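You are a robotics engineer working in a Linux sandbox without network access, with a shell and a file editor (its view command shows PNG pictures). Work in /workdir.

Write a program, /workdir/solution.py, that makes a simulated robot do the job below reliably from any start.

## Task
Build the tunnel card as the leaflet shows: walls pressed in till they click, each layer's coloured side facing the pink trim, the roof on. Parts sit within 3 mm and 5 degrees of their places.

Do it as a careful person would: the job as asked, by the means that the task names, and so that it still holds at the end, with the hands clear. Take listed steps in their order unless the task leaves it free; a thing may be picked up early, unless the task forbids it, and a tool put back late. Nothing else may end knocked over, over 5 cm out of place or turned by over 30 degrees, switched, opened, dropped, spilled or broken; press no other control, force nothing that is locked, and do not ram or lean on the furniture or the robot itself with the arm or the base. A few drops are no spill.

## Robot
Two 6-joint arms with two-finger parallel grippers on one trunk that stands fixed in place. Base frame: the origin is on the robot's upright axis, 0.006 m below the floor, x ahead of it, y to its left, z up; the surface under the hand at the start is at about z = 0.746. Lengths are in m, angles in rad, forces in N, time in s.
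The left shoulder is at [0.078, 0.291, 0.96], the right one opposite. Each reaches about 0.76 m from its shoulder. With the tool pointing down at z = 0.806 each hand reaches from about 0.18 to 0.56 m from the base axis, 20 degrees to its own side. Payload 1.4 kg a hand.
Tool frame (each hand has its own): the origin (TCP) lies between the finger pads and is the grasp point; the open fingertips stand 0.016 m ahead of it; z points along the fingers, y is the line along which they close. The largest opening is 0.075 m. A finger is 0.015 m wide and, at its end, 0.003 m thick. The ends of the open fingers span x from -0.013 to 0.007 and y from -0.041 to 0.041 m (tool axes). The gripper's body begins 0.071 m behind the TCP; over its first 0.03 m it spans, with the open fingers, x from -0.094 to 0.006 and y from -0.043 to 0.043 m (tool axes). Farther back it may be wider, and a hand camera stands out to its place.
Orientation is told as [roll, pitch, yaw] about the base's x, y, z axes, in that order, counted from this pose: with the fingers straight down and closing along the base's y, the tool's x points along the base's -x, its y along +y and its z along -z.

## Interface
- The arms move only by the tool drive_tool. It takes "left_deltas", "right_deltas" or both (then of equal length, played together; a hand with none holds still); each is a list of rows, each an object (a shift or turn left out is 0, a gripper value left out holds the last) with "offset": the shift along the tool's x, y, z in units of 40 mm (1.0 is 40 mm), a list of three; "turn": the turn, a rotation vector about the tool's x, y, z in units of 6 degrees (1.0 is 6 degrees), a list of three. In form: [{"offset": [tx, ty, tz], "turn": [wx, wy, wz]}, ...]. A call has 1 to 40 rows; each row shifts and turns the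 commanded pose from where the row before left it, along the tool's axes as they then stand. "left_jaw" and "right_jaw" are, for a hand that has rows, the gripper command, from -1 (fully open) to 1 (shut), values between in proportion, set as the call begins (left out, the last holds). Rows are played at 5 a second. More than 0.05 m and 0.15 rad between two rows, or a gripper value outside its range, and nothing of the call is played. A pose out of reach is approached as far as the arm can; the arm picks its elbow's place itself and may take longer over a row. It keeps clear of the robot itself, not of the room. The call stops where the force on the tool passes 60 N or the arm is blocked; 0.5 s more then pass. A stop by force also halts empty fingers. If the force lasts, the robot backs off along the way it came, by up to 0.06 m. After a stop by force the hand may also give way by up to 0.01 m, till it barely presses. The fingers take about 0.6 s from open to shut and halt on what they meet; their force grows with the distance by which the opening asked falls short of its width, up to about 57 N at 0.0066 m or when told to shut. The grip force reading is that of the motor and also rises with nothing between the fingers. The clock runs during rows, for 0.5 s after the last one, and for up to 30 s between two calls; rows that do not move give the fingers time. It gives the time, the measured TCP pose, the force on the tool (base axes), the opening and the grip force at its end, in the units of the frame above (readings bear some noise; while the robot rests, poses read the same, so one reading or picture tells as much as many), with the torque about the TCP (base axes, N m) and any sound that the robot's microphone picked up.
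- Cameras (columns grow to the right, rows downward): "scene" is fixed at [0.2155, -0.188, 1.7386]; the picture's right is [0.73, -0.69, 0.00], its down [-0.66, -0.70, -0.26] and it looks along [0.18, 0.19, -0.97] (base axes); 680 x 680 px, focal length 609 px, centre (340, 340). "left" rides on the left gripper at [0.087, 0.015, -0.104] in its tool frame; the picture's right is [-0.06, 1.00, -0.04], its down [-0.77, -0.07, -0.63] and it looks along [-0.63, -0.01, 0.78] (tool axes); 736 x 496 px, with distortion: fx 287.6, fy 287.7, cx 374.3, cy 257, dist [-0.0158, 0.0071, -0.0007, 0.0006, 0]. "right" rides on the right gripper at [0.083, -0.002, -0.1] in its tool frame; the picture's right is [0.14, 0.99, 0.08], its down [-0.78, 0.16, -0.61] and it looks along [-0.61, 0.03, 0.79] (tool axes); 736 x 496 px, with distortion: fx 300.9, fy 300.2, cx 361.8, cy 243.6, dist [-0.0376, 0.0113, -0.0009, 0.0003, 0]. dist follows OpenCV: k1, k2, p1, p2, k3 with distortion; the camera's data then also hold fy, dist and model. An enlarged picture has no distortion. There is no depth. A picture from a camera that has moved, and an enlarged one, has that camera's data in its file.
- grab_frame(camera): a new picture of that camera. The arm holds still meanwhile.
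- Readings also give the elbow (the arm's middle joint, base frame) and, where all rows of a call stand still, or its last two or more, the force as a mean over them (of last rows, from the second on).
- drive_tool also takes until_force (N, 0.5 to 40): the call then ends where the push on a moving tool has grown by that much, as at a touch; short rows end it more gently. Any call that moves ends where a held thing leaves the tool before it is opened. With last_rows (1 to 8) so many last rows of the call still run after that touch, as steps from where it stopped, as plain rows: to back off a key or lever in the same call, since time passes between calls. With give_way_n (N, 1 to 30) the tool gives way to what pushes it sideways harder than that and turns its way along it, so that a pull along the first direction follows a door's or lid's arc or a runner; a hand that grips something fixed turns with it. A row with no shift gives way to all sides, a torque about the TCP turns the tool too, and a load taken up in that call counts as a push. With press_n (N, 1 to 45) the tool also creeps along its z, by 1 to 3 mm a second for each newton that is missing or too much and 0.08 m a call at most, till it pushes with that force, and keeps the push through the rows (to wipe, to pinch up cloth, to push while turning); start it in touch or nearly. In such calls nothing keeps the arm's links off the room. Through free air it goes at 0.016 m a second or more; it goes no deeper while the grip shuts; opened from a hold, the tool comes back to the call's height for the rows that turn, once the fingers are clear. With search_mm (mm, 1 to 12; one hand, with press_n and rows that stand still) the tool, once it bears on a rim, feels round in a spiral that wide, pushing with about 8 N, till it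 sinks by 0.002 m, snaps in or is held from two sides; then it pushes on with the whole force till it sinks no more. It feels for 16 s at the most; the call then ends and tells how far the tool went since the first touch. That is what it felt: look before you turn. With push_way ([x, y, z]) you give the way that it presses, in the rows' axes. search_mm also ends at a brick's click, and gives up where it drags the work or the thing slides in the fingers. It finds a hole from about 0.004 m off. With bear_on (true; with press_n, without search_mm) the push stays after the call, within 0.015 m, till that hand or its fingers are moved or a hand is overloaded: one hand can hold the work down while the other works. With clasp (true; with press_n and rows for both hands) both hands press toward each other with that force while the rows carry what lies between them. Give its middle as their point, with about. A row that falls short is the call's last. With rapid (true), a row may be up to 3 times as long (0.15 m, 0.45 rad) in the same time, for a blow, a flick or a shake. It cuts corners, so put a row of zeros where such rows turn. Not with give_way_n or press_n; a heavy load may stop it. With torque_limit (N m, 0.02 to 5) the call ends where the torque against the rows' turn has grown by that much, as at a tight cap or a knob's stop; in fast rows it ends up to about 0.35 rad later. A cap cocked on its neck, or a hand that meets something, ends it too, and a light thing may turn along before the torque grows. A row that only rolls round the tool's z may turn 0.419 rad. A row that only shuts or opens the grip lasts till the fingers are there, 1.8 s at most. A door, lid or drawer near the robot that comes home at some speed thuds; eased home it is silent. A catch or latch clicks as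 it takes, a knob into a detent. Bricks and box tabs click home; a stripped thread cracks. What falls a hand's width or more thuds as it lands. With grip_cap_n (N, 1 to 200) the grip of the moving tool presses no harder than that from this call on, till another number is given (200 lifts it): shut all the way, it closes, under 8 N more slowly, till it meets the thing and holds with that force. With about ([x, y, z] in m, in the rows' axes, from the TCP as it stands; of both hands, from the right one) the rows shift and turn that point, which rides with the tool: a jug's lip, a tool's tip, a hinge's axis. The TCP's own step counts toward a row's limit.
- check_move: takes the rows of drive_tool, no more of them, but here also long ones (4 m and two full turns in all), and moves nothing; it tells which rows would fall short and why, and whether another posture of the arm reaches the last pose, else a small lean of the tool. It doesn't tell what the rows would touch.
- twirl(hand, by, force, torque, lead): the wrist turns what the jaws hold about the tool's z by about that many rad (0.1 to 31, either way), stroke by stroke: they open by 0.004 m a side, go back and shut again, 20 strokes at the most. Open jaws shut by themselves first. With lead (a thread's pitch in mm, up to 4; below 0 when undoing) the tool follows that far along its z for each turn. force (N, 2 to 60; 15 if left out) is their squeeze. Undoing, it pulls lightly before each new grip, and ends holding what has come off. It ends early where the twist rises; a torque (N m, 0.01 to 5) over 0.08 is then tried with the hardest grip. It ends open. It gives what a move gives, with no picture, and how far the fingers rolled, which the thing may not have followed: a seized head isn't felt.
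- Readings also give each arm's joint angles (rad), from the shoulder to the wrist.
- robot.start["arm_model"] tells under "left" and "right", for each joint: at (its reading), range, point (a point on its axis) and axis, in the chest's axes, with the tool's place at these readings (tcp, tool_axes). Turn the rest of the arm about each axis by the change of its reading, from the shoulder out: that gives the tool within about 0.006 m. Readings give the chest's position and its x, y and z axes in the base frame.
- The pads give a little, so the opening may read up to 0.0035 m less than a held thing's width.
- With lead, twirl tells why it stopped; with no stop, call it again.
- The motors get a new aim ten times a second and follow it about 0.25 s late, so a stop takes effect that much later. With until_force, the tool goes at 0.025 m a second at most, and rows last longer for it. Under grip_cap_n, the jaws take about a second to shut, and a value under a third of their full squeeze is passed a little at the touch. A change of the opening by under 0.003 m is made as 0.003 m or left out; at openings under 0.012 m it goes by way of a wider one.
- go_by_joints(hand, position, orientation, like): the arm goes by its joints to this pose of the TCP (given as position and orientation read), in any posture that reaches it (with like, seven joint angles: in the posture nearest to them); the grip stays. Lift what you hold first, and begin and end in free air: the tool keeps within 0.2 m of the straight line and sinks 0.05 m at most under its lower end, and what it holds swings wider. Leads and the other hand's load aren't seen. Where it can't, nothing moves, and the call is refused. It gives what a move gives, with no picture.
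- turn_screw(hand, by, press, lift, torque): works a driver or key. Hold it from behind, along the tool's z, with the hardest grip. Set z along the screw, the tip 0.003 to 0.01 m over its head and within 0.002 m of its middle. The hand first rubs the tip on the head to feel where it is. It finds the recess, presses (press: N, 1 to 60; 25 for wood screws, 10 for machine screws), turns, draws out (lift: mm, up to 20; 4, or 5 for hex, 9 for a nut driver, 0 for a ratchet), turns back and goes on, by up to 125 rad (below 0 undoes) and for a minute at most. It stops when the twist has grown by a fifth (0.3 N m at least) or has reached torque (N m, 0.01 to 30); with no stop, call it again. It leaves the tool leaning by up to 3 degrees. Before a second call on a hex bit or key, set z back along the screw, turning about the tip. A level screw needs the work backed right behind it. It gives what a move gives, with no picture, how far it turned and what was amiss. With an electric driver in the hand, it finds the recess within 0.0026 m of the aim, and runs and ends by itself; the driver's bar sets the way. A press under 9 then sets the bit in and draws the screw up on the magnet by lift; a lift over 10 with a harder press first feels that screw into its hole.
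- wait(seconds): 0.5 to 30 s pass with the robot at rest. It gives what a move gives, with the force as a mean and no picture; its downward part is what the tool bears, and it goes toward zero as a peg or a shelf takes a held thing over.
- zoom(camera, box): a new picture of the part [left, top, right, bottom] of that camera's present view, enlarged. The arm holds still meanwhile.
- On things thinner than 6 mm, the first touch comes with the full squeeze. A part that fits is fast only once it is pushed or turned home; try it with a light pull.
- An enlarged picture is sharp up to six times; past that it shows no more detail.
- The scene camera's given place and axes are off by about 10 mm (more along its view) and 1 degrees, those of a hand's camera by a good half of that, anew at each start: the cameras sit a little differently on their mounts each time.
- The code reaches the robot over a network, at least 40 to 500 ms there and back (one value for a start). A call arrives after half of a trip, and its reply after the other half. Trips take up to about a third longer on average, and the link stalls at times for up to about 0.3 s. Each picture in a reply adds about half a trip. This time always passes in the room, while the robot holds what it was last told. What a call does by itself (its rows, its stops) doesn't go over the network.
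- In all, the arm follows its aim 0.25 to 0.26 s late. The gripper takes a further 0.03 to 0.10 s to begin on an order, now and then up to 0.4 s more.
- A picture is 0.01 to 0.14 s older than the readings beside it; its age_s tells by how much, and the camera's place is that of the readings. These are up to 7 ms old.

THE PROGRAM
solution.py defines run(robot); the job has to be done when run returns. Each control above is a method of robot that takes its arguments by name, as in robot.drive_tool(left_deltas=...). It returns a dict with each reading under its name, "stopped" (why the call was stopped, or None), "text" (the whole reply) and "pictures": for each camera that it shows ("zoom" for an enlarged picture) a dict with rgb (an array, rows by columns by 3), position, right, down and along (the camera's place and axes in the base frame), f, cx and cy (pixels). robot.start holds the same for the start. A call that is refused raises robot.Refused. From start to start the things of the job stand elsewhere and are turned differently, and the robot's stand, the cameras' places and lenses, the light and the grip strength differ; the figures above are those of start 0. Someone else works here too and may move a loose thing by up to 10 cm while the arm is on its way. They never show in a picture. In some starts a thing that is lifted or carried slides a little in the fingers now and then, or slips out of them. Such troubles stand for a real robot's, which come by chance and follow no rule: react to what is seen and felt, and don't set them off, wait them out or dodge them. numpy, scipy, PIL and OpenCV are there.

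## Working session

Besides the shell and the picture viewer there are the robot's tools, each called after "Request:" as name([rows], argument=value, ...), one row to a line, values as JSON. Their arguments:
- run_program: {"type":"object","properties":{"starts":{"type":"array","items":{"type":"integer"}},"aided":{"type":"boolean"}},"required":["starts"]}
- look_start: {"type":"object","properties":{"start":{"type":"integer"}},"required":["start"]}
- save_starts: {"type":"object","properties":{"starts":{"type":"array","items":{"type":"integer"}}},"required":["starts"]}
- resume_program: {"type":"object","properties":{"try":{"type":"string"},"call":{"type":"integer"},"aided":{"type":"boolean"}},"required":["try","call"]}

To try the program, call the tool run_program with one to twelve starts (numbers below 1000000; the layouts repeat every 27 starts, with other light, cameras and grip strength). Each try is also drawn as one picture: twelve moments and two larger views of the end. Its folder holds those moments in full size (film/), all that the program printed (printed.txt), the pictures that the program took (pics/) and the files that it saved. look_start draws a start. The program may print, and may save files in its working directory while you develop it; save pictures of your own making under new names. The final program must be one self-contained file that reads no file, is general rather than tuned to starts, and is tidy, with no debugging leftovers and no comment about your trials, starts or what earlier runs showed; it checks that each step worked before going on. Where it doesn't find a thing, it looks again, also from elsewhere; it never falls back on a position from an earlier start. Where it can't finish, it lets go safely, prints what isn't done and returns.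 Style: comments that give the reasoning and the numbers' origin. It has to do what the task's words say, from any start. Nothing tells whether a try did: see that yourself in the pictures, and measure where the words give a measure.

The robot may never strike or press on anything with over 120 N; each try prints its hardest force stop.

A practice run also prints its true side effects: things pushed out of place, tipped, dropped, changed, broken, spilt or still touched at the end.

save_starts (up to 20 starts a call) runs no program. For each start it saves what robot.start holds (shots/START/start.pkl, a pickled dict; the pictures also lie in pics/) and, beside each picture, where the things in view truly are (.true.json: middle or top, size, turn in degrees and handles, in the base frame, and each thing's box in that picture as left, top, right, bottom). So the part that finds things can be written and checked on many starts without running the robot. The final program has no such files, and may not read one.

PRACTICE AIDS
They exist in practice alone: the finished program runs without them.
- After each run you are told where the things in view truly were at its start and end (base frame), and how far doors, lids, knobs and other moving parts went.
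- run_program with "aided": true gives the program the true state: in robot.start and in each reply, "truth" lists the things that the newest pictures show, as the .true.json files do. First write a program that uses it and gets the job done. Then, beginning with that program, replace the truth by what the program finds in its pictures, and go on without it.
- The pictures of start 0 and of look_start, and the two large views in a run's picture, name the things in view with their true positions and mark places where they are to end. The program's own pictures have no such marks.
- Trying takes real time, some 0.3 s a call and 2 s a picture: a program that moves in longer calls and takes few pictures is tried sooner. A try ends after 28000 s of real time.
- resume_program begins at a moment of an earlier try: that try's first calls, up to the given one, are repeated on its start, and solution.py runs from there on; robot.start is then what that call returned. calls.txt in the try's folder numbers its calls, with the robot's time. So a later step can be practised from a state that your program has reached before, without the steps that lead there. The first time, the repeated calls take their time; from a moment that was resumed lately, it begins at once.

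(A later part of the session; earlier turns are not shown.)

View /workdir/m.png

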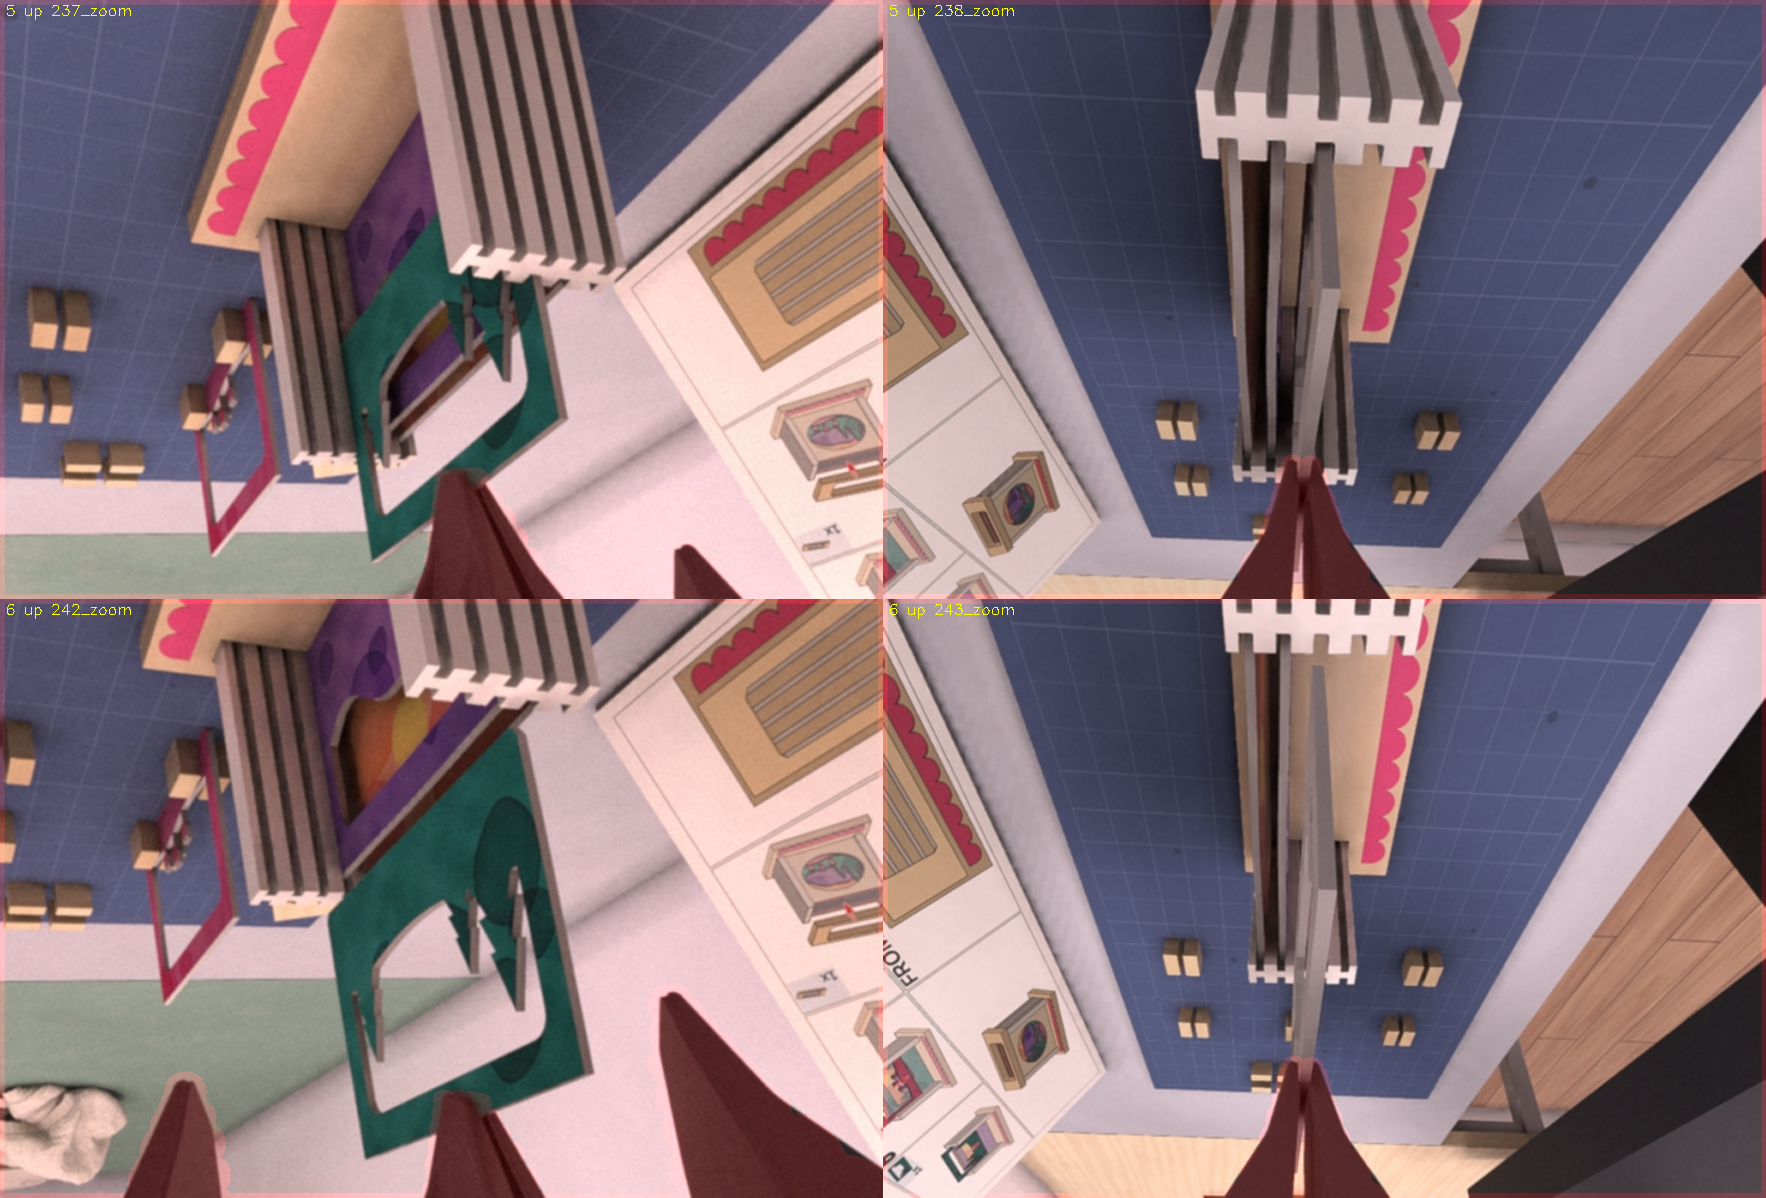

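```bash
cd /workdir && wc -l src/*.py && cat src/i_job.py
```

```text
   70 src/a_base.py
   45 src/b_shapes.py
  128 src/c_kit.py
  343 src/d_vision.py
  231 src/e_arm.py
  241 src/f_cell.py
  181 src/g_find.py
  112 src/h_plan.py
  492 src/i_job.py
 1843 total


# ---------------------------------------------------------------------------------------------
# Handling the parts
# ---------------------------------------------------------------------------------------------

def pinch_on(arm):
    """The tool's pose on the held part, which can slide and swivel between the pads but stays
    flat against them."""
    meant = arm.held.grasp.T
    return stepped(meant, step_between(arm.held.T @ meant, arm.tool()) * [1, 0, 1, 0, 1, 0])


def hold(arm, part, grasp):
    """Note that the fingers have shut on the part."""
    arm.held, part.arm, part.grasp = part, arm, grasp
    arm.grip = inverse(pinch_on(arm))
    part.T = arm.tool() @ arm.grip


def gripping(arm):
    """The pads give, so the opening reads up to a millimetre or two less than the part is wide."""
    width = arm.held.grasp.width * arm.cell.scale
    return max(width - 3.5, 0.9) < arm.opening() < width + 2


def check_hold(arm):
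    if not gripping(arm):
        raise Trouble(f"the {arm.held.name} is not in the fingers")


def close_in(arm, T):
    """From the approach, bring the open fingers round a thing and shut them."""
    arm.move(shifted(T, 0.6 * (approach(T) - T)[:3, 3]), T, pace=8)
    arm.settle(T)
    if abs(step_between(T, arm.tool())[1]) > 3 or arm.pushed():
        arm.move(approach(T), pace=8)
        raise Trouble(f"the {arm.name} hand does not get to its grasp")
    arm.set_jaws(0)
    LOG('closed', arm.opening(), SIX(inverse(T) @ arm.tool()))  # DEV


def take(cell, part, arm, grasp, P):
    """Take the part, which lies at P, and lift it clear of its stand."""
    part.T = P
    cell.travel(arm, approach(P @ grasp.T), gape(grasp))
    if not still_there(cell, part, [cell.glance(arm)]):
        raise Trouble(f"the {part.name} has been moved")
    T = part.T @ grasp.T
    close_in(arm, T)
    hold(arm, part, grasp)
    arm.move(shifted(T, LIFT * UP), pace=6)
    # The board is loose, and would be dragged along by a part that has jammed in it.
    if (arm.tool() - T)[2, 3] < LIFT / 2 and cell.state[arm.name + "_force"][2] < -5:
        arm.move(T, pace=6)
        let_go(arm)
        raise Trouble(f"the {part.name} sticks in its stand")
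    check_hold(arm)


def draw_nearer(cell, arm):
    """Draw the arm's end of the board nearer by the empty stand of its wall. With 40 mm there,
    no corner of the board goes as far as 5 cm."""
    x, y = WALL_STANDS[cell.arms.index(arm)]
    T = min((pose((x - 13.5, y, 21), pointing(tilt, 0)) for tilt in range(0, 50, 10)),
            key=lambda T: effort(cell, arm, [T, approach(T)], 53) + T[2, 2] * 5)
    park(cell, cell.other(arm))
    cell.travel(arm, approach(T), 53)
    cell.glance(arm)
    close_in(arm, T)
    cell.drawn = True
    # The wrist gives by centimetres before the board slides, so the pull grows bit by bit.
    for _ in range(15):
        step = step_between(arm.tool(), shifted(T, (-40, 0, 0)))
        if (T - arm.tool())[0, 3] < 36:
            arm.move(stepped(arm.tool(), step * min(12 / np.linalg.norm(step), 1)), pace=5, nudge=True)
            LOG('  draw', SIX(inverse(T) @ arm.tool()), cell.state[arm.name + '_force'], arm.opening())  # DEV
    arm.move(arm.tool(), pace=5)
    arm.set_jaws(53)
    # Till it is seen again, the board is taken to have turned about its other end.
    pivot, turn = pose((0, -y, 0)), UP * (arm.tool() - T)[0, 3] / (2 * y)
    arm.move(shifted(arm.tool(), 30 * UP), shifted(arm.tool(), 60 * UP), pace=8)
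    cell.stand = turned(pivot, turn) @ inverse(pivot) @ cell.stand
    look_around(cell)


def let_go(arm):
    """Open a little, draw the fingers off and open wide."""
    part, arm.held = arm.held, None
    arm.set_jaws(min(part.grasp.width + 8, 75))
    arm.move(shifted(arm.tool(), 12 * UP), approach(arm.tool()), pace=8)


def watch(cell, arm, views):
    """Measure in pictures from both hands where the held part and the tunnel are."""
    part, pictures = arm.held, list(views.values())
    check_hold(arm)
    measure_tunnel(cell, pictures)
    pinch, results = pinch_on(arm), []
    bends = hanging(pinch[:3, 3]) if part.kind == "layer" else rigid
    for mm, degrees, searches in ((4, 2, 5), (7, 4, 5), (14, 10, 10)):
        part.expect(arm.tool() @ inverse(pinch), (mm, 0.5, mm), (0.5, degrees, 0.5), pinch, bends)
        found = locate(part, pictures, cell.bodies(), cell.random, 0.86, searches)
        results.append((found - mm / 200, part.T, part.bend))       # a small slip is likelier
        if best(results)[0] > 0.76:
            break
    _, part.T, part.bend = best(results)
    found = refine(cell, pictures, part)
    for each, view in views.items():
        cell.pin(each, view.T)
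    DEV['bend'] = part.bend @ part.bend  # DEV
    # It is the foot that has to go in, so a bent layer is given the pose of its foot.
    left, right = part.bent(np.array([(0, LAYER_WIDTH / 2, 0), (0, -LAYER_WIDTH / 2, 0)]))
    part.expect(part.T @ pose((left + right) / 2, UP * (right - left)[0] / LAYER_WIDTH), 1, 1)
    LOG('watch', part.name, found, SIX(inverse(mouth(cell, part)) @ part.T), 'slid', SIX(inverse(arm.tool() @ arm.grip) @ part.T), 'base', SIX(cell.base.T)[[0, 1, 5]], 'bend', DEV['bend'])  # DEV
    SNAP('watch ' + part.name, pictures, cell.bodies())  # DEV
    return found > 0.58


def close_ups(cell, part):
    """Enlarged pictures of the part and what is under it, from hands that have moved
    little since they last saw the board."""
    zone = carry(part.T, np.r_[part.shape.hull, part.shape.hull - 22 * UP])
    views = {arm: cell.photograph(arm.name, arm.camera(), zone) for arm in cell.arms}
    for arm, view in views.items():
        view.expect(view.T, 0.7, 0.25)
        found = fit([view], cell.bodies(), [cell.board, cell.base, *cell.built()[:2]], [view])
        # From close by the fit can slip by a groove; then it finds under 0.56 of the edges.
        if found["all"] < 0.6:
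            view.T = best([(0.6, view.T), (cell.find_parts(view), view.T)])[1]
        cell.pin(arm, view.T)
    return views


def remeasure_grip(cell, arm, glances=None):
    if not (glances and watch(cell, arm, glances) or watch(cell, arm, close_ups(cell, arm.held))):
        raise Trouble(f"the {arm.held.name} is not to be seen in the fingers")
    arm.grip = inverse(arm.tool()) @ arm.held.T


def hand_over(cell, giver, place, grasp):
    part, taker = giver.held, cell.other(giver)
    cell.travel(giver, place @ inverse(giver.grip))
    view = look_from(cell, taker, carry(place, 50 * UP), 300, 35, -55 * taker.side)
    remeasure_grip(cell, giver, {taker: view, giver: cell.glance(giver)})
    T = part.T @ grasp.T
    cell.travel(taker, approach(T), gape(grasp))
    cell.glance(taker)
    close_in(taker, T)
    hold(taker, part, grasp)
    check_hold(taker)
    let_go(giver)
    check_hold(taker)
    park(cell, giver)
    return taker


def mouth(cell, part):
    """The pose at which the part's foot is just about to enter its slot, grooves or pockets."""
    return shifted(cell.seat(part), part.rim * UP)


def steer(arm, goal, down, gain, pace=4):
    """Lower the held part, and take away a share of its error beside the goal's upright line.
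    Gives its new step from the goal."""
    off = step_between(goal, arm.tool() @ arm.grip)
    off = np.r_[off[:2] * (1 - gain), off[2] - down, off[3:] * (1 - gain)]
    arm.move(stepped(goal, off) @ inverse(arm.grip), pace=pace, nudge=True)
    check_hold(arm)
    return step_between(goal, arm.held.T)


def foot_errors(part, off):
    """How far a small step takes each point of the part's foot."""
    return off[:3] + np.cross(off[3:], part.shape.hull[part.shape.hull[:, 2] == 0])


def entered(cell, part, within=3):
    """Whether all of the part's foot lies below the rim, and in the right opening."""
    errors = foot_errors(part, step_between(mouth(cell, part), part.T))
    return errors[:, 2].max() < -2 and np.abs(errors[:, :2]).max() < within


def peck(arm, goal):
    """Lower the part in small steps, steering it over its opening. The joints stick and slip by
    about as much as the parts have play, so it may land on the rim. Then it lags behind or,
    if it is a layer, bows and skids aside, and the push is taken off it again."""
    part, waited = arm.held, 0
    off = step_between(goal, part.T)
    aim = off[2]
    while off[2] > (-6 if part.kind == "layer" else -3.5):
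        miss = (np.abs(foot_errors(part, off)).max(0)[:2] / part.play).max()
        wait = miss > 1 + max(off[2] - 2, 0) and off[2] > 0.8 and waited < 5
        down = 0 if wait else max(1.6, off[2] - 4)
        off = steer(arm, goal, down, 0.7 if off[2] > 0.3 else 0.2)
        aim, waited = off[2] if off[2] > 1.2 else aim - down, waited + wait
        LOG('  peck', round(aim, 1), off / [1, 1, 1, DEG, DEG, DEG], arm.cell.state[arm.name + '_force'])  # DEV
        if (aim < -3 and off[2] - aim > 3.5) or (off[2] < 0 and abs(off[0]) > 2.3) \
                or arm.cell.state[arm.name + "_force"][2] > 9:
            return arm.move(shifted(goal, (off[2] + 1) * UP) @ inverse(arm.grip), pace=4)


def thread(cell, arm):
    """Bring the held part over its place and start it in. After a miss it is lifted off again:
    rubbing it about on the rim would only drag the loose base along."""
    part, observer = arm.held, cell.other(arm)

    def over(height):
        return shifted(mouth(cell, part), height * UP) @ inverse(arm.grip)

    for _ in range(3):
        height = next((h for h in (28, 22) if arm.joints_for(over(h))[1] > 3), 16)
        cell.travel(arm, over(height))
        check_hold(arm)
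        target = mouth(cell, part)[:3, 3] * [1, 1, 0.8] + 15 * UP
        view = look_from(cell, observer, target, 280, 35, 55 * arm.side)
        remeasure_grip(cell, arm, {observer: view, arm: cell.glance(arm)})
        if np.linalg.norm(step_between(mouth(cell, part), part.T)[:2]) < 15:
            break
        park(cell, observer)
    for attempt in range(12):
        arm.move(over(7), pace=5, nudge=True)
        remeasure_grip(cell, arm)
        # If the pictures mislead by a few tenths, aiming a little beside the mark makes up for it.
        scatter = cell.random.normal(size=6) * min(attempt, 6) * [0.08, 0.08, 0, 0, 0, 0.001]
        peck(arm, stepped(mouth(cell, part), scatter))
        if entered(cell, part) and watch(cell, arm, close_ups(cell, part)) and entered(cell, part):
            LOG('IN', part.name, attempt)  # DEV
            return
        arm.move(shifted(arm.tool(), 8 * UP), pace=5, nudge=True)
    raise Trouble(f"the {part.name} did not go in")


def slide_down(cell, arm):
    """Guide a layer down its grooves for as far as the hand has room: dropped from the top, it
    can land bowed or knock a wall loose. Where it catches, it is raised and lined up anew."""
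    part = arm.held
    height = next((h for h in range(20, 50, 3) if 6 > effort(
        cell, arm, [shifted(cell.seat(part), h * UP) @ inverse(arm.grip)], 11, ignore=[part])), 52)
    for attempt in range(6):
        hold(arm, part, part.grasp)
        goal = shifted(cell.seat(part), height * UP)
        off, lag = step_between(goal, part.T), 0
        trace = []  # DEV
        while lag < 3.5 and not arm.pushed():
            if off[2] < 2:
                LOG('SLID', part.name, attempt, height, *trace)  # DEV
                return
            before, off = off, steer(arm, goal, 3, 0.4)
            lag = 0.8 * lag + off[2] - before[2] + 3
            trace.append('%.0f:%.1f,%.1f,%.1f' % (off[2] + height, off[0], off[1], lag))  # DEV
            if abs(off[0]) > max(2.3, abs(before[0])):
                break
        LOG('CAUGHT', part.name, attempt, cell.state[arm.name + '_force'], *trace)  # DEV
        steer(arm, goal, max(-lag - 3, off[2] + height - part.rim - lag + 5), 0.7)
        remeasure_grip(cell, arm)
        if not entered(cell, part):
            raise Trouble(f"the {part.name} has come out of its grooves")


def press(cell, arm, part, T):
    """With the tool stopped at T, push ever harder: a wall till it clicks (push fits take 38 N at
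    most), a layer lightly. If the fingers slide or the part gives way, that is the end of it."""
    force, clicks, strayed = 0, cell.clicks, 0
    while cell.clicks == clicks and force < (45 if part.kind == "wall" else 6) and strayed < 12:
        force += 3
        strayed = arm.bear_down(T, part.T[:3, 3] if arm.held else carry(T, 16 * UP),
                                (force - 1.5, force))
        LOG('  press', force, strayed, cell.state[arm.name + '_force'])  # DEV
    arm.bear_down(T, T[:3, 3], np.linspace(force, 0, 8)[1:])
    part.clicked |= cell.clicks > clicks
    LOG('PRESSED', part.name, force, strayed, cell.clicks - clicks)  # DEV


def push_on_top(cell, arm, part):
    """Press a part that the fingers can't hold well enough with their shut tips."""
    T = part.T @ part.grasp.T
    while cell.clearance(arm, T, 0) < 0:
        T = shifted(T, UP)
    cell.travel(arm, shifted(T, 12 * UP), 0)
    arm.settle(shifted(T, 3 * UP))
    press(cell, arm, part, shifted(T, (cell.seat(part) - part.T)[2, 3] * UP))
    arm.move(shifted(T, 12 * UP), approach(T), pace=8)


def loosen(cell, arm, part):
    """A layer that has caught and cocked jams like a drawer, and pushing only buckles it. So it is
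    taken again, raised a little, set straight and guided past that spot."""
    T = part.T @ part.grasp.T
    cell.travel(arm, approach(T), gape(part.grasp))
    close_in(arm, T)
    hold(arm, part, part.grasp)
    if gripping(arm):
        height = min(step_between(cell.seat(part), part.T)[2], part.rim - 12)
        arm.move(shifted(cell.seat(part), (height + 6) * UP) @ inverse(arm.grip), pace=3, nudge=True)
        slide_down(cell, arm)
    LOG('LOOSEN', part.name, SIX(inverse(cell.seat(part)) @ part.T))  # DEV
    let_go(arm)


def bow(cell, part):
    """How far the part's middle stands behind its place."""
    return carry(inverse(cell.seat(part)) @ part.T, part.bent(np.array([45 * UP])))[0, 0]


def straighten(cell, arm, part):
    """A layer may land bowed towards the one behind. Pulling at it would only drag the base along,
    so a finger is wedged between the two: in near the wall, where there is room, and on to the
    middle. 30 mm from its tip the finger is 2 mm thicker than the gap, for the card springs back."""
    def stroke(tilt):
        finger = pose((-10, 0, 0), pointing(tilt, -90 * arm.side)) @ pose((-5, 0, -16.5))
        return [cell.seat(part) @ shifted(finger, (x, y * arm.side, LAYER_HEIGHT + z))
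                for x, y, z in ((4.5, -40, 25), (4.5, -40, 4), (4.5, -40, -5.5),
                                (-1.5, -10, -30 * np.cos(tilt * DEG)), (-1.5, -10, 30))]

    layers = [layer for layer in cell.parts if layer.kind == "layer"]
    above, near, start, end, away = stroke(min(range(0, 61, 10), key=lambda tilt: (
        effort(cell, arm, stroke(tilt), 20, ignore=layers) + tilt / 10)))
    cell.travel(arm, above, 20 * cell.scale)
    arm.move(near, pace=6)
    cell.glance(arm)
    arm.settle(near, 1)
    arm.move(start, pace=3, nudge=True)
    LOG('STROKE', GR(start), arm.opening(), (arm.tool() - start)[:3, 3], cell.state[arm.name + '_force'])  # DEV
    # A tip that has landed on an edge would drag the tunnel along.
    if (arm.tool() - start)[2, 3] < 3.2 and not arm.pushed():
        arm.move(end, pace=4, nudge=True)
        LOG('WEDGE', (arm.tool() - end)[:3, 3], cell.state[arm.name + '_force'])  # DEV
    arm.move(shifted(arm.tool(), (away - arm.tool())[2, 3] * UP), pace=5, nudge=True)


def face_tunnel(cell):
    for arm in cell.arms:
        park(cell, arm)
    for arm in cell.arms:
        look_from(cell, arm, carry(cell.base.T, 80 * UP), 300, 35, -55 * arm.side)


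def find_at_seat(cell, part):
    """Look for a part that was let go, at its seat and all along its way there."""
    glances = [cell.glance(arm) for arm in cell.arms]
    part.T = cell.seat(part)
    measure_tunnel(cell, glances)
    views, bends = [], slotted if part.kind == "layer" else rigid
    for part.T in (cell.seat(part), mouth(cell, part)):
        views += close_ups(cell, part).values()
        results = []
        for height in range(0, part.rim + 4, 8):
            # The less of it is in, the more it can lean. At its seat, fewer of its edges stand out.
            part.expect(shifted(cell.seat(part), height * UP), (0.6, 0.7, 2.5),
                        0.6 + height / part.rim, bends=bends)
            found = locate(part, views, cell.bodies(), cell.random, 0.85, 2 if height else 4)
            results.append((found + 0.05 * (height == 0), part.T, part.bend))
        part.expect(best(results)[1], 1, 1, bends=bends)
        part.bend = best(results)[2]
        found = refine(cell, views, part)
        LOG('  scan', np.array([r[0] for r in results]))  # DEV
        if found > 0.82:
            break
    LOG('PLACED', part.name, found, SIX(inverse(cell.base.T @ part.place) @ part.T), 'base', SIX(cell.base.T)[[0, 1, 5]], 'bow', carry(inverse(cell.seat(part)) @ part.T, part.bent(np.array([(0, 0, 45.)])))[0, 0])  # DEV
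    SNAP('placed ' + part.name, views, cell.bodies())  # DEV
    return found > 0.55


def send_home(cell, part):
    """See that a part that is started in has gone all the way, and help it if it has not."""
    strokes = part.setbacks
    for attempt in range(15):
        seen = find_at_seat(cell, part)
        # A pop does not tell which wall has come unclicked, so both are seen to first.
        if cell.popped:
            for wall in cell.parts[:2]:
                wall.placed = wall.clicked = cell.popped = False
            return face_tunnel(cell)
        if not (seen and entered(cell, part, GROOVE_PITCH / 2)):
            raise Trouble(f"the {part.name} is not in its place")
        arm, height = part.arm, step_between(cell.seat(part), part.T)[2]
        # Half the 3 mm that are allowed is aimed at, and a little more is settled for later.
        leeway = min(1.5 + 0.15 * attempt, 2.5)
        # A click may go unheard, but it also shows: before it, a wall stands 1.4 mm higher.
        if height < (0.6 if part.kind == "wall" and not part.clicked else leeway):
            part.placed = True
            if part.placed:
                return
            straighten(cell, arm, part)
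            strokes += 1
        elif part.kind == "roof":
            break
        elif part.kind == "layer" and \
                cell.clearance(arm, part.T @ part.grasp.T, 23, ignore=[part]) > 1:
            loosen(cell, arm, part)
        else:
            push_on_top(cell, arm, part)
    raise Trouble(f"the {part.name} does not go home")


def install(cell, part):
    """Take the part from wherever it is now and build it in."""
    held = any(arm.held for arm in cell.arms)
    if not held and (part.kind == "roof" or not entered(cell, part, GROOVE_PITCH / 2)):
        cost, way, handover = plan(cell, part)
        # So high a cost means that the arm would be within 8 mm of its full stretch.
        if cost > 11 - part.setbacks and part.T[0, 3] > 50 and part.kind != "wall" and not cell.drawn:
            draw_nearer(cell, cell.arms[int(part.T[1, 3] < 0)])
            cost, way, handover = plan(cell, part)
        if way is None:
            raise Trouble(f"the {part.name} can't be taken where it is")
        park(cell, cell.other(way[0]))
        take(cell, part, *way)
        if handover:
            hand_over(cell, part.arm, *handover)
    arm = part.arm
    if arm.held:
        thread(cell, arm)
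        if part.kind == "layer":
            slide_down(cell, arm)
        else:
            press(cell, arm, part, shifted(cell.seat(part), UP) @ inverse(arm.grip))
        let_go(arm)
    send_home(cell, part)


def recover(cell, part):
    """After a mishap: get the hands clear and see where the part is now."""
    part.setbacks += 1
    for arm in cell.arms:
        if arm.held and (arm is not part.arm or not gripping(arm) or entered(cell, part)):
            let_go(arm)
    if any(arm.held for arm in cell.arms):
        part.arm.move(shifted(part.arm.tool(), 12 * UP), pace=6)
        return park(cell, cell.other(part.arm))
    cell.robot.grab_frame(camera="scene")  # DEV
    if np.linalg.norm(step_between(cell.seat(part), part.T)[:2]) < 20:
        face_tunnel(cell)
        if find_at_seat(cell, part):
            return
    for arm in cell.arms:
        park(cell, arm)
    seek(cell, part)


def set_down(cell, arm):
    """Put the held part on the nearest free spot of the board."""
    part = arm.held
    spots = [shifted(levelled(part.T), (x, y, 4) - part.T[:3, 3] * [1, 1, 0])
             for x, y in product(range(-120, 121, 20), range(-280, 281, 20))]
    for spot in sorted(spots, key=lambda spot: np.linalg.norm((spot - part.T)[:3, 3])):
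        T = spot @ inverse(arm.grip)
        if effort(cell, arm, [T], 75, grip=(part, arm.grip)) < 10:
            cell.travel(arm, T)
            arm.move(shifted(T, -4 * UP), pace=2)
            break
    let_go(arm)


def persist(cell, task, *arguments, remedy=None):
    """Do a task, five times at the most, with a remedy after each mishap. Tells whether it worked."""
    for attempt in range(5):
        try:
            if attempt and remedy:
                remedy(cell, *arguments)
            task(cell, *arguments)
            return True
        except (Trouble, cell.robot.Refused) as trouble:
            LOG('TROUBLE', trouble)  # DEV
            print(f"Setback: {trouble}.")
    return False


def build(cell):
    going = persist(cell, survey)
    # There are eight parts, but the walls come up again whenever one of them has popped out.
    for _ in range(20):
        missing = [part for part in cell.parts if not part.placed]
        going = going and missing and persist(cell, install, missing[0], remedy=recover)
    for arm in sorted(cell.arms, key=lambda arm: arm.held is not None):
        if arm.held and not persist(cell, set_down, arm):
            persist(cell, lambda _: let_go(arm))
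        persist(cell, park, arm)
    if missing:
        print("Not built in:", ", ".join(part.name for part in missing))
    else:
        print("The tunnel card is built.")


def run(robot):
    robot = Spy(robot)  # DEV
    cell = Cell(robot)
    DEV['cell'] = cell  # DEV
    try: return build(cell)  # DEV
    except Exception: LOG(traceback.format_exc()); return print(traceback.format_exc()[-200:])  # DEV
    build(cell)
```

```bash
cd /workdir && cat src/a_base.py src/b_shapes.py src/c_kit.py
```

```text
from collections import namedtuple
from functools import lru_cache
from itertools import permutations, product

import cv2
import numpy as np
from scipy.linalg import block_diag
from scipy.spatial.distance import cdist
from scipy.spatial.transform import Rotation

DEG = np.pi / 180


# ---------------------------------------------------------------------------------------------
# Poses are 4 x 4 matrices. A "step" is six numbers: a shift and a rotation vector.
# ---------------------------------------------------------------------------------------------

def pose(place=(0, 0, 0), turn=(0, 0, 0)):
    """The pose with this origin, turned by a rotation vector or matrix."""
    T = np.eye(4)
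    T[:3, :3] = turn if np.ndim(turn) == 2 else cv2.Rodrigues(np.array(turn, float))[0]
    T[:3, 3] = place
    return T


def inverse(T):
    return pose(-T[:3, :3].T @ T[:3, 3], T[:3, :3].T)


def stepped(T, step):
    """T after a step that is given in its own axes."""
    return T @ pose(step[:3], step[3:])


def step_between(A, B):
    D = inverse(A) @ B
    return np.r_[D[:3, 3], Rotation.from_matrix(D[:3, :3]).as_rotvec()]


def motion(frame, point):
    """The matrix that turns a small step of a frame into shift and turn of a point riding on it."""
    R = frame[:3, :3]
    return np.block([[R, np.cross(R.T, point - frame[:3, 3]).T], [np.zeros((3, 3)), R]])


def between(A, B, pace):
    """Poses on the straight way from A to B, B included; 4 mrad count as one millimetre."""
    step = step_between(A, B)
    count = int(max(np.linalg.norm(step[:3]), 250 * np.linalg.norm(step[3:])) / pace) + 1
    return [stepped(A, step * (i + 1) / count) for i in range(count)]


def scaled(T, factor):
    return pose(T[:3, 3] * factor, T[:3, :3])


def shifted(T, by):
    return pose(T[:3, 3] + by, T[:3, :3])


def turned(T, by):
    return pose(T[:3, 3], pose(turn=by)[:3, :3] @ T[:3, :3])


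def carry(T, points):
    return np.asarray(points) @ T[:3, :3].T + T[:3, 3]


def unit(v):
    return v / np.maximum(np.linalg.norm(v, axis=-1, keepdims=True), 1e-12)


class Shape:
    """A rigid part as its sharp edges (to match with pictures) and boxes (what it hides)."""

    def __init__(self):
        self.edges, self.boxes = [], []

    def edge(self, a, b, side_a, side_b, line=False):
        """An edge with the normals of the two faces that meet in it; or a printed thin line.
        The last column is, for one of many parallel edges, how far along x the next one lies."""
        self.edges.append(np.r_[a, b, side_a, side_b, line, 0])

    def prism(self, outline, low, high, axis=2, ends=(0, 1), sides=True):
        """Edges of an outline (anticlockwise round material) drawn out along an axis."""
        def lift(p, h):
            return np.roll([p[0], p[1], h], axis + 1)
        outline = np.array(outline, float)
        run = unit(np.roll(outline, -1, 0) - outline)
        out = [lift((d[1], -d[0]), 0) for d in run]
        for i, (p, q) in enumerate(zip(outline, np.roll(outline, -1, 0))):
            for end in ends:
                h = (low, high)[end]
                self.edge(lift(p, h), lift(q, h), out[i], lift((0, 0), 2 * end - 1))
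            if sides and out[i] @ out[i - 1] < 0.75:
                self.edge(lift(p, low), lift(p, high), out[i], out[i - 1])

    def box(self, x, y, dx, dy, low, high):
        self.boxes.append([x - dx / 2, y - dy / 2, low, x + dx / 2, y + dy / 2, high])

    def done(self):
        self.edges, self.boxes = np.array(self.edges), np.array(self.boxes)
        # Points on the edges of the box round it, to keep it clear of things when it is carried.
        self.low, self.high = self.edges[:, :3].min(0), self.edges[:, :3].max(0)
        marks = [np.linspace(a, b, int((b - a) / 8) + 2) for a, b in zip(self.low, self.high)]
        grid = np.stack(np.meshgrid(*marks), -1).reshape(-1, 3)
        self.hull = grid[((grid == self.low) | (grid == self.high)).sum(1) >= 2]
        return self


def oblong(x, y, dx, dy):
    return np.array([[-1, -1], [1, -1], [1, 1], [-1, 1]]) * [dx / 2, dy / 2] + [x, y]


UP = np.array([0.0, 0.0, 1.0])


# ---------------------------------------------------------------------------------------------
# The kit, as measured in close-up pictures. Board axes: the origin is the middle of the blue
# top, x points away from the pink trim, y to the robot's left, z up. Kits differ in size but
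# not in proportion, so lengths on the board are in the kit's own millimetres (a grid square
# is 20); how long these are is found from the arms' motion.
# ---------------------------------------------------------------------------------------------

BASE_TOP, SLOT_FLOOR, SLOT_X, SLOT_Y = 12, 4, 10, 63      # slots of 51 x 13 for walls of 50 x 12
WALL_HEIGHT, GROOVE_PITCH = 105, 9.8                      # grooves 3.9 wide for layers 3 thick
LAYER_WIDTH, LAYER_HEIGHT = 121, 90
ROOF_POCKET = 6                                           # how far the roof sinks over the walls
# The leaflet's order, from the rearmost groove forward: name, window and the colour of the band
# along the top of the front (red, green, blue).
LAYERS = [("orange", None, (183, 115, 93)), ("purple", "frame", (90, 66, 136)),
          ("teal", "frame", (32, 94, 99)), ("pink", "frame", (154, 62, 101)),
          ("cream", "oval", (152, 147, 143))]
LAYER_STANDS = [(-85, 190), (0, 190), (90, 190), (-80, -190), (5, -190)]
WALL_STANDS = [(20, 315), (-40, -315)]
ROOF_STAND = (95, -220, 8)
TABLE = -8


def board_shape():
    """The board with its grid and the stands for the parts."""
    s = Shape()
    s.prism(oblong(0, 0, 299.4, 719.6), TABLE, 0, ends=(1,), sides=False)
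    for x in range(-140, 141, 20):
        s.edge((x, -350, 0), (x, 350, 0), UP, UP, line=True)
    for y in range(-350, 351, 20):
        s.edge((-140, y, 0), (140, y, 0), UP, UP, line=True)
    blocks = [(*c, 10, 20) for stand in LAYER_STANDS for c in oblong(*stand, 14, 76)]
    blocks += [(*c, 20, 10) for stand in WALL_STANDS for c in oblong(*stand, 27, 23)]
    for block in blocks:
        s.prism(oblong(*block), 0, 17.6, ends=(1,))
        s.box(*block, 0, 18)
    for y in (-40, 40):
        s.box(ROOF_STAND[0], ROOF_STAND[1] + y, 60, 8, 0, 8)
    return s.done()


def base_shape():
    """A plate with two slots; as it is laid out, its axes are those of the board."""
    s = Shape()
    s.prism(oblong(2, 0, 84, 156), 0, BASE_TOP)
    s.edge((-23.7, -70, BASE_TOP), (-23.7, 70, BASE_TOP), UP, UP)      # the trim's straight side
    s.box(2, 0, 84, 156, 0, SLOT_FLOOR)
    for piece in ((2, 0, 84, 113), (2, 73.75, 84, 8.5), (2, -73.75, 84, 8.5),
                  (-27.75, 0, 24.5, 156), (39.75, 0, 8.5, 156)):
        s.box(*piece, 0, BASE_TOP)
    for y in (-SLOT_Y, SLOT_Y):
        for top in (SLOT_FLOOR, BASE_TOP):
            s.prism(oblong(SLOT_X, y, 51, 13)[::-1], 0, top, ends=(1,), sides=False)
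    return s.done()


def wall_shape():
    """Five grooves in either face; the origin is in the middle of its foot."""
    s = Shape()
    face = [(-25, -6)]
    for x in np.arange(-2, 3) * GROOVE_PITCH:
        face += [(x - 1.93, -6), (x - 1.93, -2), (x + 1.93, -2), (x + 1.93, -6)]
    face = np.array(face + [(25, -6)])
    s.prism(np.r_[face, -face], 0, WALL_HEIGHT)
    for edge in s.edges:
        edge[13] = 3.9 * (edge[2] != edge[5] and abs(edge[0]) < 24)
    s.box(0, 0, 50, 4, 0, WALL_HEIGHT)
    for a, b in zip(face[0::4, 0], face[1::4, 0]):
        s.box((a + b) / 2, 0, b - a, 12, 0, WALL_HEIGHT)
    return s.done()


def layer_shape(window):
    """The coloured side faces -x; the origin is in the middle of its foot."""
    s = Shape()
    y, z = LAYER_WIDTH / 2, LAYER_HEIGHT
    s.prism([(2.5 - y, 0), (y - 2.5, 0), (y, 2.5), (y, z), (-y, z), (-y, 2.5)], -1.47, 1.47, axis=0)
    s.box(0, 0, 2.94, LAYER_WIDTH, 0, z)
    if window == "oval":
        t = -np.arange(32) * np.pi / 16
        s.prism(np.c_[47 * np.cos(t), 46 + 32 * np.sin(t)], -1.47, 1.47, axis=0)
    if window == "frame":
        for x in (-1.47, 1.47):
            for a, b in (((-44, 77), (44, 77)), ((-50.5, 50), (-50.5, 70)), ((50.5, 50), (50.5, 70))):
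                s.edge((x, *a), (x, *b), (x, 0, 0), (x, 0, 0))
    return s.done()


def hanging(pinch):
    """How a layer bends that hangs by this point. Once it has been strained it stays bent by some
    degrees, each side by itself; the numbers are the likely bends 70 mm from the fingers."""
    sizes = {(1, 0): 1, (0, 1): 2.5, (2, 0): 2, (1, 1): 2, (0, 2): 2,
             (3, 0): 1, (2, 1): 1.5, (1, 2): 1.5, (0, 3): 1}
    return lambda y, z: [size * ((y - pinch[1]) / 70) ** i * ((z - pinch[2]) / 70) ** j
                         for (i, j), size in sizes.items()]


def slotted(y, z):
    """The same for a layer in its grooves: mostly it bows between them."""
    u, v = y / 60, z / 45 - 1
    bows = [1.2, 1.2 * v, u, u * v, 0.5 * v * v]
    return [(1 - u * u) * bow for bow in bows] + [0.5 * v * v, 0.7 * u * v]


def roof_shape():
    """A frame round a window; the origin is in the middle of its underside."""
    s = Shape()
    s.prism(oblong(0, 0, 59, 150), 0, 12)
    window = np.array([(20.8, 47), (20.8, -47), (17.8, -50), (-17.8, -50)])
    s.prism(np.r_[window, -window], 0, 12, sides=False)
    for side in (-1, 1):
        s.box(side * 25.15, 0, 8.7, 150, 0, 12)
        s.box(0, side * 62.5, 59, 25, 0, 12)
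    return s.done()


def finger_shape(opening):
    """The fingers' outline as their own camera sees it (tool axes, true millimetres)."""
    s = Shape()
    outline = np.array([(5.8, 22.8, -47.8), (5.6, 21.5, -44), (5.7, 8.6, -13.5), (5.5, 7.5, -10.3),
                        (5.5, 2.9, 15.5), (6, 1.8, 16.2), (4.7, 0, 16.5), (-5.2, 0, 16.5),
                        (-16.2, 0, 4.7), (-26.1, 0.6, -6.3), (-50, 2.1, -33)])
    for side in (-1, 1):
        line = (outline + [0, opening / 2, 0]) * [1, side, 1]
        for a, b in zip(line, line[1:]):
            s.edge(a, b, (1, 0, 0), (1, 0, 0))
    return s.done()
```

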